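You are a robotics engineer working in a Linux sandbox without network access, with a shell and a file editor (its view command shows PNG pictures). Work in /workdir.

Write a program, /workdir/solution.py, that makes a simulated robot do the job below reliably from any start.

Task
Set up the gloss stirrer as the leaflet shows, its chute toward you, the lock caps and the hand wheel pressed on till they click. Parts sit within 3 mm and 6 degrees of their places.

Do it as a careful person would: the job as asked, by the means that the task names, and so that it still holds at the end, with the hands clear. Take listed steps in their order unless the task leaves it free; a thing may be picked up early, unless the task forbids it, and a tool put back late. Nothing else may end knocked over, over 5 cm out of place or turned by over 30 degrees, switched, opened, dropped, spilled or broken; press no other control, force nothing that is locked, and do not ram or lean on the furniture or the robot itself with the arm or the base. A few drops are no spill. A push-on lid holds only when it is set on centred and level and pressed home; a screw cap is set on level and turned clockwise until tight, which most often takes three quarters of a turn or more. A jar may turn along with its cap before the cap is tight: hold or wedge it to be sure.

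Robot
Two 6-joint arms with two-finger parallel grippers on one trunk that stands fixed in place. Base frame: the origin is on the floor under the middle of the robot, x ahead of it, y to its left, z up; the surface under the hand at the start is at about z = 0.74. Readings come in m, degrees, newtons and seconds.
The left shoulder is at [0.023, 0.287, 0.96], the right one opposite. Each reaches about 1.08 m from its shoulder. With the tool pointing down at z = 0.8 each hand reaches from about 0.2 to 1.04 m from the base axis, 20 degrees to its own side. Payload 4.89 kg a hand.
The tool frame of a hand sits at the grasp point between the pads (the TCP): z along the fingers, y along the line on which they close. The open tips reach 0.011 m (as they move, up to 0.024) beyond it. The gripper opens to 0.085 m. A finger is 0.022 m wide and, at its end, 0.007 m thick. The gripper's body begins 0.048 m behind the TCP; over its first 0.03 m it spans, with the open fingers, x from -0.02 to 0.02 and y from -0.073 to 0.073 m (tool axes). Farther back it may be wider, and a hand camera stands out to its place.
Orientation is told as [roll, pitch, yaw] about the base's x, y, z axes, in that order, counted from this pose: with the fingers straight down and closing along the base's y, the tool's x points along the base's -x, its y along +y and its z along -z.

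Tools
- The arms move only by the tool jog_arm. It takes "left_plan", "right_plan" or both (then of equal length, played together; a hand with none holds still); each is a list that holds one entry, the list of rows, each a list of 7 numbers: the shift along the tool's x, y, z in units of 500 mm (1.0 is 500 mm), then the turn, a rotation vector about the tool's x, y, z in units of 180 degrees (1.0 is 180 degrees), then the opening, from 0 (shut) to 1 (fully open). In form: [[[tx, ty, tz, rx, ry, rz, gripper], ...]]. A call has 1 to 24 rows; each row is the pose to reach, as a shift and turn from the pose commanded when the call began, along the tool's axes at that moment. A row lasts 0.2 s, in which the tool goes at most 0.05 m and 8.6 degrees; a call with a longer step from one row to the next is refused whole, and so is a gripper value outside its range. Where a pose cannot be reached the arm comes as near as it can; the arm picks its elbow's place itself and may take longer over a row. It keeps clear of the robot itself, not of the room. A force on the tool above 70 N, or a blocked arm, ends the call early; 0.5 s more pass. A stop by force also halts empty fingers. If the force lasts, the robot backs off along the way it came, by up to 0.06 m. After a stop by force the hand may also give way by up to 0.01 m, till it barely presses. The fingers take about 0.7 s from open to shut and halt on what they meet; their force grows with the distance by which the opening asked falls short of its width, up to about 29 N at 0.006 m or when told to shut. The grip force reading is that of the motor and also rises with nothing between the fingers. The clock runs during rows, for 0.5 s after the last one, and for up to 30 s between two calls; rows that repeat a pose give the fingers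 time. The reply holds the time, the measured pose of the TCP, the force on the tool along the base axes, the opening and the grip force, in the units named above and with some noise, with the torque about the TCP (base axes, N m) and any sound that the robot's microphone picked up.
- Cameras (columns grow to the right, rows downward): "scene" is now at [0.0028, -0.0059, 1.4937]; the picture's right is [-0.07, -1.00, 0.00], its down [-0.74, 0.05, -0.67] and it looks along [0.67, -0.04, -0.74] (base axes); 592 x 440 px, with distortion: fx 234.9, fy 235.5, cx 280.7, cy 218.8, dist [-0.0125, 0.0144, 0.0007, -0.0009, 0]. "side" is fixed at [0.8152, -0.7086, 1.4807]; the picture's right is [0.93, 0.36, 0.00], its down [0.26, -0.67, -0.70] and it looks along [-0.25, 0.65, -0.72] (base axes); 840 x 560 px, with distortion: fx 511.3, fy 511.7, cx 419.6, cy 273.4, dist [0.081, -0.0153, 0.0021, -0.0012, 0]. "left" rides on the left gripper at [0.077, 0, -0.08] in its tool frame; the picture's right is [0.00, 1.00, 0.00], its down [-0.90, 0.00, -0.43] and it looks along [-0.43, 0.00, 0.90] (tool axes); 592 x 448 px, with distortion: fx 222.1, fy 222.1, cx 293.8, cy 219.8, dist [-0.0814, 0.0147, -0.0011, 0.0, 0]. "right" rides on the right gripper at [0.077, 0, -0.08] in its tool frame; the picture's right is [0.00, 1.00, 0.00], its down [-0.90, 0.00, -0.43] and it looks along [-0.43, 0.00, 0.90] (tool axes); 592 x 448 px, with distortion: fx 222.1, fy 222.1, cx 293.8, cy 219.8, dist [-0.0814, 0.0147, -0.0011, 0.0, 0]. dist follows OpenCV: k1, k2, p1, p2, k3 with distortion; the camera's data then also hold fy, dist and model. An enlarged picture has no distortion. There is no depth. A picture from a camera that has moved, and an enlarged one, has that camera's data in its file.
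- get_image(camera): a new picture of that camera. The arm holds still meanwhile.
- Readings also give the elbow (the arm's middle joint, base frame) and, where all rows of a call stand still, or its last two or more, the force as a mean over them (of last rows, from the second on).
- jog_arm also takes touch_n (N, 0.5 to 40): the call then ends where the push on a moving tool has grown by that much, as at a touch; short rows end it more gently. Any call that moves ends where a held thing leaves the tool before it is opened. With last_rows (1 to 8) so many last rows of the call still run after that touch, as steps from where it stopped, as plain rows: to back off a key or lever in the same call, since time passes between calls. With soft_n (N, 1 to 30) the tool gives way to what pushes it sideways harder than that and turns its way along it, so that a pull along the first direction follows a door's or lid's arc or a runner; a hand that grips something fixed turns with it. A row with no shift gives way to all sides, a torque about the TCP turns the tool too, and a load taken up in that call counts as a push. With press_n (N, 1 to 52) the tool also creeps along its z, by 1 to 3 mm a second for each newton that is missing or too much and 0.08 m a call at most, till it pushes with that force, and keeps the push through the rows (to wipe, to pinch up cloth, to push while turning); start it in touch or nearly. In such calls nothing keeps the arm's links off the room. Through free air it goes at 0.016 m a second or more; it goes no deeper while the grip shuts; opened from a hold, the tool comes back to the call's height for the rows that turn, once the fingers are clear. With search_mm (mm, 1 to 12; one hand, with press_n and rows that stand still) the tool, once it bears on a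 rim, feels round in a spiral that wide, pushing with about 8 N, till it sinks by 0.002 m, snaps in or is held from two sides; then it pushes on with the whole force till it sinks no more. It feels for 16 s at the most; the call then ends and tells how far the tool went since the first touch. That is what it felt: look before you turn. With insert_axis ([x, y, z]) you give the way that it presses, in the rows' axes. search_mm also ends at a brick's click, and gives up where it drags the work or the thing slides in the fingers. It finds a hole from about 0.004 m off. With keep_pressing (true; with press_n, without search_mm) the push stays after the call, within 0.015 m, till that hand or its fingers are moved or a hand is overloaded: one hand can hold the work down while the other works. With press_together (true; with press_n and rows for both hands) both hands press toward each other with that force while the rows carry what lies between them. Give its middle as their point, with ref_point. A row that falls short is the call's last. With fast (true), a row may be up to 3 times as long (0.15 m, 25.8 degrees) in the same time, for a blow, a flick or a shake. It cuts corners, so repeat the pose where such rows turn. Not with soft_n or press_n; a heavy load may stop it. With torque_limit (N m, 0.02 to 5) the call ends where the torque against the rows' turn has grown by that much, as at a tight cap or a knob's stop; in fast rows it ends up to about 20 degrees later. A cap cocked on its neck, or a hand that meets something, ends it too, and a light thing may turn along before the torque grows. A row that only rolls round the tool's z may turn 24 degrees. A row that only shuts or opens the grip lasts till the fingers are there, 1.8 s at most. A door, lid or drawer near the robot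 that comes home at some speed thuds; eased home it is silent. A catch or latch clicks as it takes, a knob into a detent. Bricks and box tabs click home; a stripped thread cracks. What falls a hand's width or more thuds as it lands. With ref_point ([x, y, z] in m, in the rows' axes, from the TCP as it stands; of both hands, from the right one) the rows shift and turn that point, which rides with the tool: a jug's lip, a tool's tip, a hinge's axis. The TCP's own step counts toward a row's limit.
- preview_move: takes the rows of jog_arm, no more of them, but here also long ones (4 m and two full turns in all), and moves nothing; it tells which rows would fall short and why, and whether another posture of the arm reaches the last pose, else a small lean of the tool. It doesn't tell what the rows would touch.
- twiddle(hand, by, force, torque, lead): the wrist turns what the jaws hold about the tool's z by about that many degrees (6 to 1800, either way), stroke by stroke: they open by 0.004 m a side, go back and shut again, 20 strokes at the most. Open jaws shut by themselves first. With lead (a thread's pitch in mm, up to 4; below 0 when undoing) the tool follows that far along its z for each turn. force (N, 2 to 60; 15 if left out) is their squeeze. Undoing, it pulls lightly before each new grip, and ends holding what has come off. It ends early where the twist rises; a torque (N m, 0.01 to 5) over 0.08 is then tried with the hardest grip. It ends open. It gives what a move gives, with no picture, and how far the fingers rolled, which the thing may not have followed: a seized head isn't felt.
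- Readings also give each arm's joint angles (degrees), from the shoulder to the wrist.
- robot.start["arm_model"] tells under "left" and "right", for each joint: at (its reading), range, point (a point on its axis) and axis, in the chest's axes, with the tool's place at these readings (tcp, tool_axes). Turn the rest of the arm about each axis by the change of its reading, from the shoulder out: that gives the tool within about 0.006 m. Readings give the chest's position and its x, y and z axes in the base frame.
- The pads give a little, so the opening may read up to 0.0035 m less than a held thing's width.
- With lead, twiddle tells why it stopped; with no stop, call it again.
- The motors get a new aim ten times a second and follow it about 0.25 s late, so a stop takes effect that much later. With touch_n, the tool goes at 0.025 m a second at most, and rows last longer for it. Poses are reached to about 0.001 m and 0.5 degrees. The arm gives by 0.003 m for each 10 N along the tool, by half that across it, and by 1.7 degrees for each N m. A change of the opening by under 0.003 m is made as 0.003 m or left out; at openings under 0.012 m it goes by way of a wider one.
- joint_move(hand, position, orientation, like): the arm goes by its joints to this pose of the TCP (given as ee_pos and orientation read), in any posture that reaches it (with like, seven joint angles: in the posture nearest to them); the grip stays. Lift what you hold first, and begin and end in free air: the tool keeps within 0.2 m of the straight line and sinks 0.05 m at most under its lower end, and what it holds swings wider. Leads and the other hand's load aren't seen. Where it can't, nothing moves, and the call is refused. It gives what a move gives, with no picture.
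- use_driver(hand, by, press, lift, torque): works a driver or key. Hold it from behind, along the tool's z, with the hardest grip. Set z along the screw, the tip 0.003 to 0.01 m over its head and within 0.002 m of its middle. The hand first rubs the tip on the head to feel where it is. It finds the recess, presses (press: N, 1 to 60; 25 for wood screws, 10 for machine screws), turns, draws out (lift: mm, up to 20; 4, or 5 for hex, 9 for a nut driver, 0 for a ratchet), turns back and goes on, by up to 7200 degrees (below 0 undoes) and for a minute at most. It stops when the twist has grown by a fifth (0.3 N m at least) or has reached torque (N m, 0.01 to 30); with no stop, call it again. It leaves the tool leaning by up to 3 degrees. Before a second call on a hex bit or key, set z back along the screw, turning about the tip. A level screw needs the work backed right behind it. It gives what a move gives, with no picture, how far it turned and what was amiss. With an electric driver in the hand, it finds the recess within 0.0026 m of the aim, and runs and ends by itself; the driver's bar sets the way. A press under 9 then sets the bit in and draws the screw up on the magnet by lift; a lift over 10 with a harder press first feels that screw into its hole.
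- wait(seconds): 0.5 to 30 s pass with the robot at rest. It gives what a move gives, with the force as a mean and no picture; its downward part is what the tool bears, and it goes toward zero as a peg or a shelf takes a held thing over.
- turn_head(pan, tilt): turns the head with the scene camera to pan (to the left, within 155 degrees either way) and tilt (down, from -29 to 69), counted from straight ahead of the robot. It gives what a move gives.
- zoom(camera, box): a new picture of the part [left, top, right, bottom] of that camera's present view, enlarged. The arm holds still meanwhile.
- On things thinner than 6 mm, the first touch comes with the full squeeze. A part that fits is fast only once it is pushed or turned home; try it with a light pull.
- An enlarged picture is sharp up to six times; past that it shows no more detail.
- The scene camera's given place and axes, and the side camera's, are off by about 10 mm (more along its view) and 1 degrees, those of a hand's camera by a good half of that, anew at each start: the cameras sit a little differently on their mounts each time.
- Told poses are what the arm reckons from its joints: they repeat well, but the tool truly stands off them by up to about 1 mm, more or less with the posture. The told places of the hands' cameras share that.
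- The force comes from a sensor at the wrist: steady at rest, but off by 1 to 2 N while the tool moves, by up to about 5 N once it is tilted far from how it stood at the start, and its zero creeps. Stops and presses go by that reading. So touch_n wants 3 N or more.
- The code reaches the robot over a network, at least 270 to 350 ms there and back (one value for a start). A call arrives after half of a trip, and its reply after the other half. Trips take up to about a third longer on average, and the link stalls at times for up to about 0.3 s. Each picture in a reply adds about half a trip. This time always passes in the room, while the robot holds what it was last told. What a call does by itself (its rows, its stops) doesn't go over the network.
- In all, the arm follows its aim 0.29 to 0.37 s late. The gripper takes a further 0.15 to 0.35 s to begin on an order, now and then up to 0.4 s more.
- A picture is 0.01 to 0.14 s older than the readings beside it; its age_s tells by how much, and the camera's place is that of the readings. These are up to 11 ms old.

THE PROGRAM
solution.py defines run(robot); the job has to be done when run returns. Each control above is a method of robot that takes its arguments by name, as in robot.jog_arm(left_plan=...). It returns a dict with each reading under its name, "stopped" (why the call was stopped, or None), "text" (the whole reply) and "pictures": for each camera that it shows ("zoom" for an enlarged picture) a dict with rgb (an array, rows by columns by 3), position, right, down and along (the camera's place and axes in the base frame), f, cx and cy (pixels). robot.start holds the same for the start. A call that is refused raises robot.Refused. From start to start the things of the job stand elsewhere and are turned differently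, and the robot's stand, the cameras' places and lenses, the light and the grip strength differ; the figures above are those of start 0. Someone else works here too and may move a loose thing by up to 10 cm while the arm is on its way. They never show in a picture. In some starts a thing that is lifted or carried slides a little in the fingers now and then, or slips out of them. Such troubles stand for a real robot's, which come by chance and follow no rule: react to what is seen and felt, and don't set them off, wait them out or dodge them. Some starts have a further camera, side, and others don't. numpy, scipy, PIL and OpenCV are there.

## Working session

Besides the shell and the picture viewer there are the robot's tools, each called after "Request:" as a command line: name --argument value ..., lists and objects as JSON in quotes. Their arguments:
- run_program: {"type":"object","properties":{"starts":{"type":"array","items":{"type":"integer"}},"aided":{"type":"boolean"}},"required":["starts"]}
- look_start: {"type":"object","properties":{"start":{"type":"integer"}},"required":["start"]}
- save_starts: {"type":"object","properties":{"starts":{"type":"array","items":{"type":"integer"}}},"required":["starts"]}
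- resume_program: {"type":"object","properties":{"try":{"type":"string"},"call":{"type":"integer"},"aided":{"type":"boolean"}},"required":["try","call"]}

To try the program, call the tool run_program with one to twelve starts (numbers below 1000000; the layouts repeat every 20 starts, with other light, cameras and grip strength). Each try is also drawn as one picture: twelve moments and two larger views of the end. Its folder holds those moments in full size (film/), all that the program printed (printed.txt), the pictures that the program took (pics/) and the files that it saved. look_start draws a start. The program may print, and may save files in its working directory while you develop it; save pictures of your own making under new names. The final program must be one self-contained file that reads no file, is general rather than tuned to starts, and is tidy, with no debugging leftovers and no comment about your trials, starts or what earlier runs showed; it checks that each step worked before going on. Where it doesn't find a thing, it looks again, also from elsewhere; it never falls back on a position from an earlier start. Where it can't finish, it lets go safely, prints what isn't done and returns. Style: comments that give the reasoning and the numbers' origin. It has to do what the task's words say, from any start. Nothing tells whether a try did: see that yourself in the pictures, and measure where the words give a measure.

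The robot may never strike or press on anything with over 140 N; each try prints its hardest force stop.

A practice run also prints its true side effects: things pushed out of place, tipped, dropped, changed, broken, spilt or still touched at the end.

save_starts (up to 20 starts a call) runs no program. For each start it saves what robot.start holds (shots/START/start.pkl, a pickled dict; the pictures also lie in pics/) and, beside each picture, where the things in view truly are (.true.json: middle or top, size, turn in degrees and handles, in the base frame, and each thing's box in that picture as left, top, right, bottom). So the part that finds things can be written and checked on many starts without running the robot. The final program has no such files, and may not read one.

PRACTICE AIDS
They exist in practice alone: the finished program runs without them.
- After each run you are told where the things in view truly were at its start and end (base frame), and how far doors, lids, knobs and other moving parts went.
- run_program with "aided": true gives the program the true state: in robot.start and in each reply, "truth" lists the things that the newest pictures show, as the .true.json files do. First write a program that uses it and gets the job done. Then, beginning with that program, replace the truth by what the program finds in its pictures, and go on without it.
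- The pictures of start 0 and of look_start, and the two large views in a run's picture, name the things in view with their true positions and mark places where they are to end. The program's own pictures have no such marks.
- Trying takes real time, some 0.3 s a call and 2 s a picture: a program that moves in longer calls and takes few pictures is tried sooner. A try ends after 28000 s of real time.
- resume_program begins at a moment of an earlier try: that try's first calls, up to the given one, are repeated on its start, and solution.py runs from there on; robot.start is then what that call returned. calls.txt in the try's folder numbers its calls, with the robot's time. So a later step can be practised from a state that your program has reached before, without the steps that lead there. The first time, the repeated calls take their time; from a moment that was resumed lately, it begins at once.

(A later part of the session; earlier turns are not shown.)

```bash
cd /workdir && ls && cat build.sh && wc -l src/*.py && cat src/10_geometry.py src/20_parts.py
```

```text
__pycache__
build.sh
dev
log.txt
pics
runs
shots
solution.py
src
start0
#!/bin/bash
cd /workdir && cat src/*.py $@ > solution.py && python3 -m py_compile solution.py && python3 -c "import solution" && python3 -m pyflakes solution.py 2>/dev/null; wc -l solution.py
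  202 src/10_geometry.py
  130 src/20_parts.py
  296 src/30_vision.py
  150 src/40_hand.py
  535 src/50_job.py
 1313 total
import re
from functools import cached_property
from itertools import product

import cv2
import numpy as np
from numpy.linalg import inv, norm
from scipy.optimize import least_squares
from scipy.spatial.transform import Rotation

# ---------------------------------------------------------------- poses

UP = np.array([0.0, 0.0, 1.0])
DOWN = np.diag([-1.0, 1.0, -1.0, 1.0])      # the tool at orientation [0, 0, 0]


def shift(x=0.0, y=0.0, z=0.0):
    pose = np.eye(4)
    pose[:3, 3] = x, y, z
    return pose


def turn(x=0.0, y=0.0, z=0.0):
    """The pose that turns by this rotation vector."""
    pose = np.eye(4)
    pose[:3, :3] = cv2.Rodrigues(np.radians([x, y, z]))[0]
    return pose


def rotation_of(pose):
    return Rotation.from_matrix(pose[:3, :3]).as_rotvec(degrees=True)


def apply(pose, points):
    return np.asarray(points, float) @ pose[:3, :3].T + pose[:3, 3]


def placed_at(pose, point):
    """The same orientation at another place."""
    pose = pose.copy()
    pose[:3, 3] = point
    return pose


def unit(vectors):
    return vectors / (norm(vectors, axis=-1, keepdims=True) + 1e-12)


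def wrap(angle, period=360.0):
    return (angle + period / 2) % period - period / 2


def angle_between(a, b):
    return np.degrees(np.arctan2(norm(np.cross(a, b)), a @ b))


def tilt_of(pose):
    return angle_between(pose[:3, 2], UP)


def swing(a, b):
    """The shortest turn that takes direction a to direction b."""
    return turn(*unit(np.cross(a, b)) * angle_between(a, b))


def yaw_of(pose):
    """The turn about the vertical that is left when the pose is set upright."""
    level = swing(pose[:3, 2], UP) @ pose
    return np.degrees(np.arctan2(level[1, 0], level[0, 0]))


# ---------------------------------------------------------------- shapes

class Shape:
    """A thing's edges, as a camera would see them, and its solid, which hides other edges.

    turned: bodies of revolution about z, each (x, y, profile); the profile lists
            (radius, height) corners, outward along the bottom and then up the outside
    paths:  further edges, as chains of corners
    rings:  further round edges, each (x, y, z, radius)
    boxes:  further solid, each (lowest corner, highest corner)
    clear:  the thing is transparent
    """

    GRID = 4        # cells per mm of the profile rasters

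    def __init__(self, turned=(), paths=(), rings=(), boxes=(), clear=False):
        self.turned = [(np.array([x, y, 0.0]), np.array(p, float)) for x, y, p in turned]
        self.boxes = np.array(boxes, float).reshape(-1, 2, 3)
        self.clear = clear
        self.round = not paths and not any(x or y for x, y, *_ in [*turned, *rings])
        self.rasters = [self._raster(profile) for _, profile in self.turned]

        # One row for each edge point: place, direction, the normals of the two faces, sharpness.
        rows, self.walls = [], []
        for origin, profile in self.turned:
            sides = np.roll(profile, -1, axis=0) - profile
            normals = unit(sides[:, ::-1] * [1, -1])
            for i, (radius, z) in enumerate(profile):
                if radius > 0:
                    rows.append(self._circle(origin + z * UP, radius, normals[i - 1], normals[i]))
                    if normals[i, 0] > 0.3:
                        self.walls.append((origin, profile[i], sides[i], normals[i]))
        if rows:    # where a box joins a round body, the round edge is covered
            rows = [r[self.box_distance(r[:, :3]) > 0.1] for r in rows]
        rows += [self._circle(np.array(r[:3], float), r[3], (0, 1), (-1, 0)) for r in rings]
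        for path in paths:
            for a, b in zip(np.array(path[:-1], float), np.array(path[1:], float)):
                count = int(np.clip(norm(b - a) / 2.5, 3, 50))
                points = a + (np.arange(count)[:, None] + 0.5) / count * (b - a)
                rows.append(np.c_[points, np.tile([*unit(b - a), 0, 0, 1, 0, 0, -1, 1], (count, 1))])
        self.edges = np.vstack(rows) if rows else np.zeros((0, 13))
        corners = [corner for box in self.boxes for corner in product(*box.T)]
        self.points = np.vstack([self.edges[:, :3], *corners])
        self.centre = (self.points.min(axis=0) + self.points.max(axis=0)) / 2
        self.size = norm(self.points - self.centre, axis=1).max()

    def _raster(self, profile):
        """The profile, shrunk by half a mm so that an edge does not hide itself."""
        raster = np.zeros((profile.max(axis=0)[::-1] * self.GRID + 12).astype(int), np.uint8)
        corners = np.where(profile == 0, [-5, 0], profile) * self.GRID + [0, 4]
        cv2.fillPoly(raster, [np.round(corners).astype(np.int32)], 1)
        return cv2.erode(raster, np.ones((5, 5), np.uint8)) > 0

    @staticmethod
    def _circle(middle, radius, first, second):
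        count = int(np.clip(14 * np.sqrt(radius), 24, 110))
        angles = np.arange(count) * 2 * np.pi / count
        out = np.c_[np.cos(angles), np.sin(angles), 0 * angles]
        sharp = np.dot(first, second) < 0.85        # a crease of over 30 degrees shows in the shading
        return np.c_[middle + radius * out, np.cross(UP, out), first[0] * out + first[1] * UP,
                     second[0] * out + second[1] * UP, np.full(count, sharp)]

    @cached_property
    def core(self):
        """The round body in the middle, which looks the same however the shape is spun."""
        return self if self.round else Shape(turned=[(0, 0, self.turned[0][1])])

    @cached_property
    def skin(self):
        """Points all over the shape's upper side, close enough that no finger fits between them."""
        tops = [[(x, y, high[2]) for x in np.arange(low[0], high[0], 4) for y in np.arange(low[1], high[1], 4)]
                for low, high in self.boxes]
        return np.vstack([self.points, *tops])

    def box_distance(self, points):
        distance = np.full(points.shape[:-1], np.inf)
        for low, high in self.boxes:
            outside = np.maximum(low - points, points - high).clip(0)
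            distance = np.minimum(distance, norm(outside, axis=-1))
        return distance

    def contains(self, points):
        inside = np.zeros(points.shape[:-1], bool)
        x, y, z = np.moveaxis(points, -1, 0)
        for (origin, _), raster in zip(self.turned, self.rasters):
            column = np.hypot(x - origin[0], y - origin[1]) * self.GRID + 0.5
            row = z * self.GRID + 4.5
            inside |= raster[row.clip(0, raster.shape[0] - 1).astype(int),
                             column.clip(0, raster.shape[1] - 1).astype(int)]
        for low, high in self.boxes + [[0.4], [-0.4]]:
            inside |= ((x > low[0]) & (x < high[0]) & (y > low[1]) & (y < high[1])
                       & (z > low[2]) & (z < high[2]))
        return inside

    def hides(self, points, eye):
        """Which of these points the solid hides from the eye (all in the shape's frame)."""
        hidden = np.zeros(len(points), bool)
        if not self.clear:
            rays = unit(eye - points)
            closest = ((self.centre - points) * rays).sum(axis=1)
            near = norm(points + closest[:, None] * rays - self.centre, axis=1) < self.size
            steps = np.arange(0, 2 * self.size, 0.6 + self.size / 80)
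            along = (closest[near] - self.size).clip(0)[:, None] + steps
            inside = self.contains(points[near, None] + along[..., None] * rays[near, None])
            hidden[near] = (inside & (along < norm(eye - points[near], axis=1)[:, None])).any(axis=1)
        return hidden

    def outline(self, eye):
        """Points and directions of the creases and silhouettes that show from the eye."""
        sight = eye - self.edges[:, :3]
        first = (sight * self.edges[:, 6:9]).sum(axis=1) > 0
        second = (sight * self.edges[:, 9:12]).sum(axis=1) > 0
        rows = [self.edges[(first != second) | (first & (self.edges[:, 12] > 0)) | self.clear, :6]]
        for origin, corner, side, normal in self.walls:
            # A cone's silhouette runs where its normal is square to the line of sight.
            x, y, z = eye - origin
            cosine = (corner[0] - normal[1] / normal[0] * (z - corner[1])) / (np.hypot(x, y) + 1e-9)
            count = int(min(norm(side) / 1.5, 16))
            if abs(cosine) < 0.97 and count > 1:
                stations = corner + (np.arange(count)[:, None] + 0.5) / count * side
                for angle in np.arctan2(y, x) + np.arccos(cosine) * np.array([1, -1]):
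                    plane = np.array([[np.cos(angle), np.sin(angle), 0], UP])
                    rows.append(np.c_[origin + stations @ plane, np.tile(unit(side @ plane), (count, 1))])
        rows = np.vstack(rows)
        rows = rows[~self.hides(rows[:, :3], eye)]
        return rows[:, :3], rows[:, 3:]


def rectangle(x0, y0, x1, y1, z):
    return [(x0, y0, z), (x1, y0, z), (x1, y1, z), (x0, y1, z), (x0, y0, z)]


# ---------------------------------------------------------------- the kit
# The sizes are those of the parts, measured with the hand cameras from several sides. Each frame
# has its origin in the middle of the part's foot; as the leaflet shows the stirrer, all the frames
# have the stand's axes: x away from the robot, y to the left, z up.

POST_Y = 83.0           # the posts, and the holes in the lid's ears
CHUTE_X = -44.0         # the lid's hole for the chute
LID_TOP = 85.0          # above the table, with the lid on
POST = [(0, 14), (8, 14), (8, 80), (4.5, 80), (4.5, 95.5), (3, 97), (0, 97)]

STAND = Shape(
    turned=[(0, 0, [(53, 14), (61, 14), (61, 26), (56, 26)]), (0, POST_Y, POST), (0, -POST_Y, POST)],
    paths=[rectangle(-69.6, -99.6, 69.6, 99.6, 12.4)],      # the plate's edge is rounded
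    boxes=[((-69, -99, 0), (69, 99, 12))])
BOWL = Shape(
    turned=[(0, 0, [(0, 3.3), (4, 3.3), (4, 24.2), (0, 24.2)])],
    rings=[(0, 0, 1.2, 52.3), (0, 0, 3.3, 49.9), (0, 0, 60.3, 68.5), (0, 0, 65.4, 68.5),
           (0, 0, 65.4, 62.5)],
    clear=True)
PADDLE = Shape(
    turned=[(0, 0, [(0, 0), (9, 0), (9, 50), (6, 50), (6, 100.4), (4.5, 102), (0, 102)])],
    paths=[[(x, 10 * s, 2.6), (x, 45.6 * s, 2.6), (x, 51.1 * s, 35.2), (x, 10 * s, 27.8)]
           for x in (-2, 2) for s in (-1, 1)],
    boxes=[((-2, -46, 2.6), (2, 46, 28))])
LID = Shape(
    turned=[(0, 0, [(9.3, 6), (68.6, 6), (68.6, 11), (16, 11), (16, 25.6), (9.3, 25.6)])],
    paths=[[(-12, 69 * s, 11), (-12, 100 * s, 11), (12, 100 * s, 11), (12, 69 * s, 11)] for s in (-1, 1)],
    rings=[(0, POST_Y, 11, 5), (0, -POST_Y, 11, 5), (CHUTE_X, 0, 11, 8.3), (0, 0, 0, 60)],
    boxes=[((-12, 66, 6), (12, 100, 11)), ((-12, -100, 6), (12, -66, 11))])
CAP = Shape(turned=[(0, 0, [(4.8, 0), (11, 0), (11, 18), (6, 19.5), (0, 20), (0, 13), (4.8, 13)])])
BUSHING = Shape(turned=[(0, 0, [(6.3, 0), (8.85, 0), (8.85, 11.7), (13, 11.7), (13, 19.7), (6.3, 19.7)])])
WHEEL = Shape(
    turned=[(0, 0, [(6.2, 0), (11, 0), (11, 12), (25, 12), (26, 13), (26, 21), (25, 22.1), (0, 22.1),
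                    (0, 10), (6.2, 10)]),
            (0, -18, [(0, 22.1), (5, 22.1), (6.5, 36.3), (5, 40), (0, 40)])],
    rings=[(0, 0, 22.2, 8)])
CHUTE = Shape(turned=[(0, 0, [(5.9, 0), (7.6, 0), (7.6, 8.4), (10.65, 8.4), (16, 19.8), (16, 30.6),
                              (13.9, 30.6), (13.9, 19.6), (5.9, 8)])])

RIM = [((-135, -125, 0), (-131, 125, 12)), ((131, -125, 0), (135, 125, 12)),
       ((-135, -125, 0), (135, -121, 12)), ((-135, 121, 0), (135, 125, 12))]
LID_TRAY = Shape(paths=[rectangle(-134, -124, 134, 124, 12)], boxes=RIM)
BOWL_TRAY = Shape(      # with a block to hold the chute and a peg to hold the paddle
    paths=[rectangle(-134, -124, 134, 124, 12), rectangle(-97, 52, -65, 84, 22)],
    boxes=[*RIM, ((-97, 52, 0), (-65, 84, 22)), ((-90, -48, 0), (-82, -40, 24))])
TRAY_FLOOR = 4.0

# What a part has to meet first, drawn in the frame of that part when it is on its seat.
BOWL_PIN = Shape(turned=[(0, 0, [(0, 0), (4, 0), (4, 20.9), (0, 20.9)])])
POST_TIP = Shape(turned=[(0, 0, [(0, 0), (4.5, 0), (4.5, 10.5), (3, 12), (0, 12)])])
SHAFT_IN_HUB = Shape(turned=[(0, 0, [(0, 12), (6, 12), (6, 29.8), (4.5, 31.4), (0, 31.4)])])
SHAFT_IN_BUSHING = Shape(turned=[(0, 0, [(0, 0), (6, 0), (6, 8.7), (4.5, 10.3), (0, 10.3)])])
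CHUTE_HOLE = Shape(rings=[(0, 0, 8.4, 8.3)])


class Thing:
    """Something on the table: its shape, how to spot it, and where it was last seen.

    colour  the colour map in which it shows as a blob
    ring    (radius, height) of its plainest round edge
    period  the turn about its axis after which it looks the same (0 if it is round)
    rests   the tilts at which it can lie on a flat top
    topples the greatest tilt at which it is looked for after a fall
    proof   the share of its outline that has to be found to believe a fit
    """

    def __init__(self, name, shape, colour=None, ring=None, period=0, rests=(0,), topples=180, proof=0.65):
        self.name, self.shape, self.colour, self.ring = name, shape, colour, ring
        self.period, self.rests, self.topples, self.proof = period, rests, topples, proof
        self.step = np.clip(np.degrees(4 / shape.size), 2, 20)      # the turn that moves its far points by 4 mm
        self.pose = None
        self.missed_at = None       # where it was before it went missing

    def lose(self):
        if self.pose is not None:
            self.missed_at, self.pose = self.centre, None

    @property
    def centre(self):
        return apply(self.pose, self.shape.centre)

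    @property
    def points(self):
        return apply(self.pose, self.shape.points)


class Part(Thing):
    """A thing that goes onto the stirrer.

    side    +1 if it is laid out to the left of the stand, -1 to the right
    seat    its place in the stand's frame
    entry   how far above its seat it can first touch, and port the small thing that it meets there
    width   its width at the height waist, where it is gripped
    depth   how far the fingertips should reach past the waist
    holds   the yaws of the tool, counted from the part's, at which it may be gripped
    press   for a part that clicks, the point on its top where fingertips can press it on
    """

    def __init__(self, name, shape, side, seat, entry, width, waist, depth, holds=range(0, 360, 10),
                 port=None, press=None, **looks):
        super().__init__(name, shape, **looks)
        self.side, self.seat, self.entry, self.port = side, shift(*seat), entry, port
        self.width, self.waist, self.depth, self.holds, self.press = width, waist, depth, holds, press
        self.fitted = False


def make_parts():
    """The parts in the order of the leaflet's steps 2 to 8; step 1, the stand, is in place."""
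    caps = [Part(f"{name} lock cap", CAP, -1, (0, y, LID_TOP), entry=12, width=22, waist=11, depth=7,
                 port=POST_TIP, press=(0, 0, 20), colour="black", ring=(11, 18), rests=(0, 90, 180))
            for name, y in (("left", POST_Y), ("right", -POST_Y))]
    return [
        # The bowl is wider than the gripper opens, so it is carried by the pin in its middle.
        Part("bowl", BOWL, 1, (0, 0, 14), entry=12, width=8, waist=16, depth=9, ring=(65.5, 65), topples=45,
             proof=0.45),
        Part("paddle", PADDLE, 1, (0, 0, 17.5), entry=21, width=12, waist=80, depth=18, port=BOWL_PIN,
             colour="pink", period=180, rests=(0, 90), topples=110, proof=0.55),
        # The lid's hub has twelve faces; between pads that sit on its corners the lid would creep round.
        Part("lid", LID, -1, (0, 0, LID_TOP - 11), entry=40, width=32, waist=19, depth=6, holds=range(15, 360, 30),
             colour="purple", ring=(68.6, 11), period=360, topples=45, proof=0.72),
        *caps,
        # The lid's hub is wider than the bushing's flange, so the fingertips must not reach below the flange.
        Part("bushing", BUSHING, -1, (0, 0, 87.9), entry=32, width=26, waist=16, depth=3.5, port=SHAFT_IN_HUB,
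             colour="white", ring=(13, 19.7), rests=(0, 71, 90, 180)),
        # Fingertips on the wheel's very middle would graze its knob.
        Part("hand wheel", WHEEL, -1, (0, 0, 109), entry=11, width=52, waist=17, depth=11, port=SHAFT_IN_BUSHING,
             press=(0, 5, 22), colour="black", ring=(25.5, 21.5), period=360),
        Part("chute", CHUTE, 1, (CHUTE_X, 0, 76.6), entry=8.4, width=32, waist=25, depth=10, port=CHUTE_HOLE,
             colour="yellow", ring=(15, 30.6), rests=(0, 68, 90, 180), proof=0.5)]
```

```bash
cd /workdir && cat src/30_vision.py
```

```text
# ---------------------------------------------------------------- vision

# How far a guess may be out, as turns about and shifts along the base axes.
STEADY = (3, 3, 5, 10, 10, 4)       # a thing that stands level
LYING = (10, 10, 10, 10, 10, 6)     # a thing that may lean, or sit on a tray's rim
FALLEN = (15, 15, 15, 10, 10, 12)    # a thing that may lie on top of another
HELD = (6, 6, 6, 5, 5, 8)           # a thing in the fingers
ROUGH = (2, 2, 3, 10, 10, 15)       # the stand, seen by a camera that is not yet calibrated


def camera_pose(picture):
    axes = np.array([picture["right"], picture["down"], picture["along"]], float).T
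    pose = shift(*np.array(picture["position"]) * 1000)
    pose[:3, :3] = Rotation.from_matrix(axes).as_matrix()
    return pose


def edge_field(image):
    """Each pixel's edge direction as a doubled angle, of a length near 1 on any clear edge.

    Doubling makes dark-on-light and light-on-dark alike. The length is measured against the
    picture's grain and against the neighbourhood, so soft shadows count for little.
    """
    smooth = cv2.GaussianBlur(image, (0, 0), 0.8)
    gx, gy = cv2.Sobel(smooth, -1, 1, 0) / 8, cv2.Sobel(smooth, -1, 0, 1) / 8
    field = np.dstack([(gx * gx - gy * gy).sum(axis=2), (2 * gx * gy).sum(axis=2)])
    energy = (gx * gx + gy * gy).sum(axis=2)
    grain = 4 * np.median(energy[energy > 0]) + 0.3
    around = cv2.GaussianBlur(np.sqrt(energy), (0, 0), 2.5) ** 2
    return (field / (energy + 1.5 * around + grain)[..., None] * 1.5).astype(np.float32)


class View:
    """An enlarged, hence undistorted, picture of a hand camera.

    told is the camera's pose as the robot tells it, pose the one with the mount's error taken out.
    blockers lists the (shape, pose) of what may stand in the way.
    """

    def __init__(self, picture, mount_error, blockers=()):
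        self.rgb = picture["rgb"].astype(np.float32)
        self.smooth = cv2.GaussianBlur(self.rgb, (0, 0), 0.8)
        self.f, self.middle = picture["f"], np.array([picture["cx"], picture["cy"]])
        self.told = camera_pose(picture)
        self.pose = self.told @ mount_error
        self.blockers = list(blockers)
        self.fields = {}
        strips = cv2.blur(self.smooth, (1, 5))
        self.grain = np.median(norm(np.diff(strips, axis=1), axis=2))

    @property
    def eye(self):
        return self.pose[:3, 3]

    def project(self, points):
        local = apply(inv(self.pose), points)
        return local[..., :2] / local[..., 2:].clip(1) * self.f + self.middle

    def outline(self, shape, pose, blocked=True):
        """The shape's visible edge points, with their pixels and the edges' normals there."""
        points, directions = shape.outline(apply(inv(pose), self.eye))
        world = apply(pose, points)
        pixels = self.project(world)
        along = unit(self.project(apply(pose, points + 0.1 * directions)) - pixels)
        keep = np.ones(len(points), bool)
        if blocked:
            keep = ((pixels > 3) & (pixels < np.array(self.rgb.shape[1::-1]) - 4)).all(axis=1)
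            for other, other_pose in self.blockers:
                to_other = inv(other_pose)
                keep[keep] = ~other.hides(apply(to_other, world[keep]), apply(to_other, self.eye))
        return points[keep], pixels[keep], (along[:, ::-1] * [-1, 1])[keep]

    def trace(self, shape, pose, reach):
        """For each visible edge point, the picture's nearest clear edge within reach pixels."""
        points, pixels, normals = self.outline(shape, pose)
        if not len(points):
            return points, pixels, normals, np.zeros(0, bool)
        steps = np.arange(-reach - 4, reach + 4.01, 0.5)
        line = pixels[:, None] + steps[:, None] * normals[:, None]
        profile = 0
        for aside in range(-2, 3):      # five lines side by side calm the grain
            at = (line + aside * (normals[:, ::-1] * [-1, 1])[:, None]).astype(np.float32)
            profile += cv2.remap(self.smooth, at, None, cv2.INTER_LINEAR, borderMode=cv2.BORDER_REPLICATE) / 5
        slope = norm(profile[:, 2:] - profile[:, :-2], axis=2)
        before, here, after = slope[:, :-2], slope[:, 1:-1], slope[:, 2:]
        # A peak has to stand out of the grain, and of the ripple that sharpening lays beside an edge.
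        least = np.maximum(2.5 * self.grain + 0.4, 0.25 * cv2.dilate(here, np.ones((1, 15), np.uint8)))
        merit = ((here >= before) & (here > after) & (here > least) & (abs(steps[2:-2]) <= reach))
        merit = merit * here ** 0.3 * np.exp(-0.5 * (steps[2:-2] / (0.6 * reach)) ** 2)
        pick = np.arange(len(points)), merit.argmax(axis=1)
        bend = np.minimum(before[pick] - 2 * here[pick] + after[pick], -1e-6)
        offset = steps[2:-2][pick[1]] + (0.25 * (before[pick] - after[pick]) / bend).clip(-0.5, 0.5)
        return points, pixels + offset[:, None] * normals, normals, merit[pick] > 0

    def slide(self, shape, pose, radius):
        """Slide the shape's outline over the picture, up to radius mm: (score, best pose)."""
        centre = apply(inv(self.pose) @ pose, shape.centre)
        if centre[2] < 30:
            return 0.0, pose
        # Shrink the picture till the shape is about 70 pixels across: that forgives a rough guess.
        shrink = 2 ** (max(0, round(2 * np.log2(self.f / centre[2] * min(shape.size, 45) / 35))) / 2)
        if shrink not in self.fields:
            small = cv2.resize(self.rgb, None, fx=1 / shrink, fy=1 / shrink, interpolation=cv2.INTER_AREA)
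            self.fields[shrink] = cv2.GaussianBlur(edge_field(small), (0, 0), 0.8)
        field = self.fields[shrink]
        _, pixels, normals = self.outline(shape, pose)
        if len(pixels) < 20:
            return 0.0, pose
        span = int(radius * self.f / centre[2] / shrink) + 1
        cells = np.round((pixels + 0.5) / shrink - 0.5).astype(int)
        low, high = cells.min(axis=0), cells.max(axis=0) + 1
        stencil = np.zeros((*(high - low)[::-1], 2), np.float32)
        doubled = np.c_[normals[:, 0] ** 2 - normals[:, 1] ** 2, 2 * normals.prod(axis=1)]
        np.add.at(stencil, tuple((cells - low).T[::-1]), doubled / len(cells))
        padded = cv2.copyMakeBorder(field, span, span, span, span, cv2.BORDER_CONSTANT)
        patch = padded[low[1]:high[1] + 2 * span, low[0]:high[0] + 2 * span]
        _, score, _, best = cv2.minMaxLoc(cv2.matchTemplate(patch, stencil, cv2.TM_CCORR))
        across = (np.array(best) - span) * shrink * centre[2] / self.f
        # Keep the height, which is better known than the distance from the camera.
        was = apply(pose, shape.centre)
        ray = apply(self.pose, centre + [*across, 0]) - self.eye
        stretch = (was[2] - self.eye[2]) / ray[2] if ray[2] < -0.5 * norm(ray) else 1.0
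        return score, shift(*(self.eye + stretch * ray - was)) @ pose


def adjust(view, shape, pose, guess, slack, reach):
    """Move the pose till the edges within reach pixels fit: Gauss-Newton steps with Cauchy weights.

    slack gives the expected error of the guess, as turns about and shifts along the base axes.
    """
    *traced, found = view.trace(shape, pose, reach)
    points, pixels, normals = (column[found] for column in traced)
    weights = 1 / np.array(slack, float)
    for _ in range(5):
        centre, world = apply(pose, shape.centre), apply(pose, points)
        local = apply(inv(view.pose), world)
        flat = local[:, :2] / local[:, 2:]
        miss = ((flat * view.f + view.middle - pixels) * normals).sum(axis=1)
        push = (np.c_[normals, -(normals * flat).sum(axis=1)] * view.f / local[:, 2:]) @ view.pose[:3, :3].T
        # Neighbouring points err together, so a view counts as 25 points good to half a pixel.
        trust = np.sqrt(100 / max(len(miss), 25) / (1 + (4 * miss / reach) ** 2))
        rows = np.c_[np.radians(np.cross(world - centre, push)), push] * trust[:, None]
        off = np.r_[rotation_of(pose @ inv(guess)), centre - apply(guess, shape.centre)]
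        # A round thing's spin about its own axis cannot be seen, so it is left as it is.
        spin = np.r_[100 * shape.round * pose[:3, 2], 0, 0, 0]
        step = -np.linalg.lstsq(np.vstack([rows, np.diag(weights), spin]),
                                np.r_[miss * trust, off * weights, 0], rcond=None)[0]
        pose = shift(*(centre + step[3:])) @ turn(*step[:3]) @ shift(*-centre) @ pose
    return pose


def refine(view, shape, guess, slack):
    """Fit the shape to the picture's edges: (share of its outline that was found, pose, merit)."""
    pose = guess
    per_mm = view.f / norm(apply(guess, shape.centre) - view.eye)
    for reach in np.geomspace(np.clip((1.5 + shape.size / 40) * per_mm, 4, 16), 2, 6):
        pose = adjust(view, shape, pose, guess, slack, reach)
    points, pixels, normals, found = view.trace(shape, pose, 2)
    miss = ((view.project(apply(pose, points)) - pixels) * normals).sum(axis=1)
    # A sliver of outline proves nothing: at least a third of it has to be in sight.
    in_sight = max(len(points), len(view.outline(shape, pose, blocked=False)[0]) / 3, 1)
    share = (found & (abs(miss) < max(1.0, 0.15 * per_mm))).sum() / in_sight
    # Any outline finds about 0.4 of itself by chance; of two poses, the one that explains more wins.
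    return share, pose, (share - 0.4) * in_sight


def match(view, shape, guesses, radius, slack, finalists=3):
    """The best fit that starts within radius mm of one of the guesses: (share found, pose)."""
    slid = sorted((view.slide(shape, guess, radius) for guess in guesses), key=lambda s: -s[0])
    starts = guesses[:1]
    for _, pose in slid[:finalists]:
        # Try it nearer and farther too, in steps that change its outline by about 1 mm.
        ray = apply(pose, shape.centre) - view.eye
        count = int(2 * slack[5] * shape.size / norm(ray))
        tries = [view.slide(shape, shift(*(k * ray / shape.size)) @ pose, 3) for k in range(-count, count + 1)]
        starts.append(max(tries, key=lambda s: s[0])[1])
    return max((refine(view, shape, start, slack) for start in starts), key=lambda fit: fit[2])[:2]


def pinned(view, shape, pose, expected):
    """The fit again, drawn toward the expected height and tilt if it agrees with them.

    One picture gives a thing's bearing very well, but its tilt only to a degree or so. Its height
    is about as sure as the expected one, so the two are met halfway.
    """
    centre = apply(pose, shape.centre)
    rise = apply(expected, shape.centre)[2] - centre[2]
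    if abs(rise) > 2.5 or angle_between(pose[:3, 2], expected[:3, 2]) > 3:
        return pose
    ray = centre - view.eye
    level = swing(pose[:3, 2], expected[:3, 2])
    guess = shift(*(centre + ray * rise / 2 / ray[2])) @ level @ shift(*-centre) @ pose
    return refine(view, shape, guess, (0.02, 0.02, 3, 3, 3, 0.02))[1]


def solve_mount(sightings, guess):
    """The error of a camera's mount, from sightings (told camera pose, stand in that camera).

    Returns it, the stand's pose, and how many sightings agree with both within 2 mm.
    """
    def unpack(values):
        return shift(*values[:3]) @ turn(*values[3:6]), shift(*values[6:9]) @ turn(z=values[9])

    def misses(values):
        error, stand = unpack(values)
        offs = [inv(stand) @ told @ error @ seen for told, seen in sightings]
        return np.array([np.r_[apply(off, STAND.centre) - STAND.centre, rotation_of(off)] for off in offs])

    def weighed(values):    # a sighting is good to 0.5 mm and 0.1 degrees, a mount to 10 mm and 0.7 degrees
        return np.r_[(misses(values) / np.repeat([0.5, 0.1], 3)).ravel(), values[:3] / 10, values[3:6] / 0.7]

    best = least_squares(weighed, np.r_[np.zeros(6), guess[:3, 3], yaw_of(guess)], loss="soft_l1").x
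    return *unpack(best), (norm(misses(best)[:, :3], axis=1) < 2).sum()


def resting_poses(thing, centre, floor, tilts=None):
    """All the ways in which the thing can lie on a level floor with its middle over this point."""
    poses = []
    for tilt in thing.rests if tilts is None else tilts:
        span = 360 if tilt % 180 else thing.period
        share = np.sin(np.radians(tilt)) if tilt % 180 else 1
        for yaw in np.arange(0, max(span, 1), thing.step / share):
            pose = turn(z=yaw) @ turn(y=tilt)
            middle, lowest = apply(pose, thing.shape.centre), apply(pose, thing.shape.points)[:, 2].min()
            poses.append(shift(centre[0] - middle[0], centre[1] - middle[1], floor - lowest) @ pose)
    return poses


def match_fallen(view, thing, centre, floor, radius):
    """The best fit of a thing that may lean any way: first its round core, then its spin."""
    tilts = np.linspace(0, thing.topples, int(thing.topples / max(thing.step, 6)) + 1)
    share, pose = match(view, thing.shape.core, resting_poses(thing, centre, floor, tilts), radius, FALLEN, 8)
    if not thing.period:
        return share, pose
    spins = [pose @ turn(z=spin) for spin in np.arange(0, thing.period, thing.step)]
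    return match(view, thing.shape, spins, 4, LYING)


def colour_map(rgb, colour):
    """How much each pixel has of a colour, taking the picture's brighter half (the table) for white."""
    grey = rgb.mean(axis=2)
    r, g, b = np.moveaxis(rgb / np.median(rgb[grey >= np.median(grey)], axis=0), 2, 0)
    total = r + g + b + 0.15
    if colour in ("black", "white"):
        return np.log(total) * (1 if colour == "white" else -1)
    return ({"yellow": np.minimum(r, g) - b, "pink": np.minimum(r - g, 3 * (b - g)),
             "purple": np.minimum(b - g, 2 * (b - r))}[colour] / total).clip(0)


def has_colour(view, thing, pose):
    """Whether a brightly coloured thing's colour is there, and ends there; black and white prove little."""
    if thing.colour in (None, "black", "white"):
        return True
    mask = np.zeros(view.rgb.shape[:2], np.uint8)
    hull = cv2.convexHull(view.project(apply(pose, thing.shape.points)).astype(np.int32))
    cv2.fillConvexPoly(mask, hull, 1)
    away = cv2.distanceTransform(1 - mask, cv2.DIST_L2, 3) / np.sqrt(mask.sum() + 1)
    coloured = colour_map(view.smooth, thing.colour) > 0.05
    inside, around = (coloured[zone].sum() / (zone.sum() + 1) for zone in (mask > 0, abs(away - 0.2) < 0.1))
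    return inside > 0.15 and (around < inside / 2 or thing.colour == "purple")      # the lid may lie on the stand


def likely_places(view, thing, floor, area, count=3):
    """Where in the area (x0, y0, x1, y1) the thing may be: by its round edge, and by its colour."""
    xs, ys = np.meshgrid(np.arange(area[0], area[2]), np.arange(area[1], area[3]))

    def plan(image, z):     # the picture laid onto a level plane, 1 mm to the pixel
        pixels = view.project(np.dstack([xs, ys, np.full(xs.shape, z)])).astype(np.float32)
        inside = ((pixels > 0) & (pixels < np.array(view.rgb.shape[1::-1]))).all(axis=2)
        return cv2.remap(image, pixels, None, cv2.INTER_LINEAR, borderMode=cv2.BORDER_REPLICATE), inside

    maps = []
    if thing.ring:
        radius, height = thing.ring
        picture, inside = plan(view.rgb, floor + height)
        field = edge_field(picture) * inside[..., None]
        dx, dy = np.meshgrid(*[np.arange(-int(radius) - 8, int(radius) + 9)] * 2)
        ring = np.exp(-0.5 * ((np.hypot(dx, dy) - radius) / (0.8 + radius / 30)) ** 2)
        doubled = 2 * np.arctan2(dy, dx)
        maps.append(cv2.filter2D(field[..., 0], -1, ring * np.cos(doubled))
                    + cv2.filter2D(field[..., 1], -1, ring * np.sin(doubled)))
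    if thing.colour:
        picture, inside = plan(colour_map(view.smooth, thing.colour), floor + min(thing.shape.centre[2], 20))
        blurred = cv2.GaussianBlur(picture, (0, 0), 0.45 * min(thing.shape.size, 80))
        xx, xy, yy = (cv2.Sobel(blurred, -1, 2 - k, k, ksize=5) for k in range(3))
        maps.append((-(xx + yy) - np.hypot(xx - yy, 2 * xy)) * inside)      # falls off to all sides
    places = []
    for response in maps * count:
        best = np.unravel_index(response.argmax(), response.shape)
        place = np.array([xs[best], ys[best]])
        response[np.hypot(xs - place[0], ys - place[1]) < thing.shape.size] = -np.inf
        if all(norm(place - other) > 8 for other in places):
            places.append(place)
    return places
```

```bash
cd /workdir && cat src/40_hand.py
```

```text
# ---------------------------------------------------------------- hands

class Trouble(Exception):
    """A step did not go as planned."""


FULL_OPENING = 85.0


def finger_reach(gap):
    """How far the tips stand beyond the TCP: they swing on 57 mm links, from 24 mm shut to 11 open."""
    return 24.0 - 57 + np.sqrt(57 ** 2 - (gap / 2 - 5.5) ** 2)


def hand_shape(gap, whole=False):
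    """The gripper as boxes in the tool frame; whole adds the camera and the wrist."""
    tip, inner = finger_reach(gap), gap / 2
    boxes = [((-20, -73, -78), (20, 73, -48))]
    for half, outer, near, far in ((11, 7.5, 0, 12), (11, 14, 12, 34), (14, 30, 34, 46), (20, 46, 46, 72)):
        outer = min(inner + outer, 73)
        boxes += [((-half, inner, tip - far), (half, outer, tip - near)),
                  ((-half, -outer, tip - far), (half, -inner, tip - near))]
    if whole:
        boxes += [((-42, -45, -260), (42, 45, -70)), ((40, -35, -125), (105, 35, -62))]
    return Shape(boxes=boxes)


class Hand:
    """One arm with its gripper and its camera."""

    def __init__(self, robot, side):
        self.robot, self.side = robot, side
        self.sign = 1 if side == "left" else -1
        self.read(robot.start)
        self.aim = self.tool            # our reckoning of the commanded pose, which the rows count from
        self.opening = FULL_OPENING
        self.lens = robot.start["pictures"][side]
        self.mount = inv(self.tool) @ camera_pose(self.lens)
        self.mount_error = np.eye(4)
        self.held = None                # the part in the fingers
        self.grip = None                # its pose in the tool frame
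        self.heard_click = False
        self.slipped = False            # the robot told that the held part left the tool

    def read(self, reply):
        roll, pitch, yaw = reply[self.side + "_orientation"]
        place = np.array(reply[self.side + "_ee_pos"]) * 1000
        self.tool = shift(*place) @ turn(z=yaw) @ turn(y=pitch) @ turn(x=roll) @ DOWN
        self.gap = reply[self.side + "_finger_gap"] * 1000

    def heading(self, point):
        """The yaw at which the last joint is in mid-range with the tool here.

        The arm turns about a vertical axis at (60, +-420), and the tool runs 127 mm inside its plane.
        """
        x, y = point[0] - 60, point[1] - 420 * self.sign
        return np.degrees(np.arctan2(y, x) + self.sign * np.arcsin(127 / max(np.hypot(x, y), 127)))

    def reaches(self, tool):
        """Whether the arm can take this pose, with a margin to its stretch and to the wrist's stop.

        The wrist lies 242 mm behind the TCP and 100 mm beyond the end of the 817 mm arm.
        """
        x, y, z = apply(tool, [0, 0, -242]) - [60, 420 * self.sign, 960]
        stretch = np.hypot(np.sqrt(max(x * x + y * y - 127 ** 2, 0)) - 100, z)
        return 170 < stretch < 800 and abs(wrap(yaw_of(tool @ DOWN) - self.heading(tool[:3, 3]))) < 165

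    def path(self, start, goal, step):
        """Poses along the straight line, eased at both ends; the yaw never passes the wrist's stop."""
        ends = []
        for pose in (start, goal):
            middle = self.heading(pose[:3, 3])
            yaw = middle + wrap(yaw_of(pose @ DOWN) - middle)
            ends.append(np.r_[pose[:3, 3], yaw, rotation_of(turn(z=-yaw) @ pose @ DOWN)[:2]])
        change = ends[1] - ends[0]
        # Easing makes the longest row 1.5 times the mean one; a row may turn by 8.6 degrees.
        count = int(1.5 * max(norm(change[:3]) / step, norm(change[3:]) / 7.5)) + 1
        stations = [ends[0] + change * t * t * (3 - 2 * t) for t in np.arange(1, count + 1) / count]
        return [shift(*s[:3]) @ turn(z=s[3]) @ turn(*s[4:]) @ DOWN for s in stations]

    def play(self, poses, **options):
        """Run the poses as rows. Returns why the robot stopped early, or None."""
        for first in range(0, len(poses), 24):
            batch = poses[first:first + 24]
            steps = [inv(self.aim) @ pose for pose in batch]
            rows = [np.r_[s[:3, 3] / 500, rotation_of(s) / 180, self.opening / FULL_OPENING].tolist()
                    for s in steps]
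            try:
                reply = self.robot.jog_arm(**{self.side + "_plan": [rows]}, **options)
            except self.robot.Refused as refusal:
                return str(refusal)
            self.read(reply)
            self.heard_click |= bool(re.search("heard:.*(snap|click)", reply["text"]))
            self.slipped |= "left the tool" in (reply["stopped"] or "")
            # The joints stick within about 0.7 mm of the aim. Beyond that the reckoning is out.
            miss = inv(batch[-1]) @ self.tool
            sound = norm(miss[:3, 3]) < 1.0 and norm(rotation_of(miss)) < 0.5 and not reply["stopped"]
            self.aim = batch[-1] if sound else self.tool
            if reply["stopped"]:
                return reply["stopped"]
        return None

    def move(self, *goals, step=45):
        """Go through free air, goal after goal."""
        poses = [self.aim]
        for goal in goals:
            poses += self.path(poses[-1], goal, step)
        stopped = self.play(poses[1:] + poses[-1:])
        if not stopped and self.aim is self.tool:
            stopped = self.play(self.path(self.aim, goals[-1], step) + [goals[-1]])
        miss = inv(goals[-1]) @ self.tool
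        if stopped or norm(miss[:3, 3]) > 4 or norm(rotation_of(miss)) > 3:
            raise Trouble(f"the {self.side} hand did not get where it should: {stopped or 'out of reach'}")

    def feel(self, goal, force=4.0, step=4.0):
        """Go slowly toward the goal till something is touched. Returns whether that happened."""
        count = int(norm(goal[:3, 3] - self.aim[:3, 3]) / step) + 1
        places = np.linspace(self.aim[:3, 3], goal[:3, 3], count + 1)[1:]
        stopped = self.play([placed_at(goal, place) for place in places], touch_n=force)
        if stopped and "as much as was asked" not in stopped:
            raise Trouble(f"the {self.side} hand was stopped: {stopped}")
        return bool(stopped)

    def press(self, force, **options):
        """Push along the tool for a second, or for as long as a search takes."""
        self.play([self.aim] * 5, press_n=force, **options)
        self.aim = self.tool

    def set_opening(self, opening):
        self.opening = float(np.clip(opening, 0, FULL_OPENING))
        self.play([self.aim] * 3)

    def camera_at(self, tool):
        return tool @ self.mount @ self.mount_error

    def look(self, point, radius, blockers=()):
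        """An enlarged picture that shows this much around the point."""
        x, y, z = apply(inv(self.camera_at(self.tool)), point)
        lens, size = self.lens, np.array(self.lens["rgb"].shape[1::-1])
        flat = np.array([x, y]) / max(z, 1)
        bend = 1 + lens["dist"][0] * (flat @ flat) + lens["dist"][1] * (flat @ flat) ** 2
        half = size / 2 * np.clip(lens["f"] * radius / max(z, 1) / (size[1] / 2), 1 / 6, 1)     # sharp to 6 times
        middle = np.clip(flat * bend * lens["f"] + [lens["cx"], lens["cy"]], half, size - half)
        reply = self.robot.zoom(camera=self.side, box=np.r_[middle - half, middle + half].tolist())
        view = View(reply["pictures"]["zoom"], self.mount_error, blockers)
        self.tool = view.told @ inv(self.mount)
        view.blockers.append((hand_shape(self.gap), self.tool))
        return view
```

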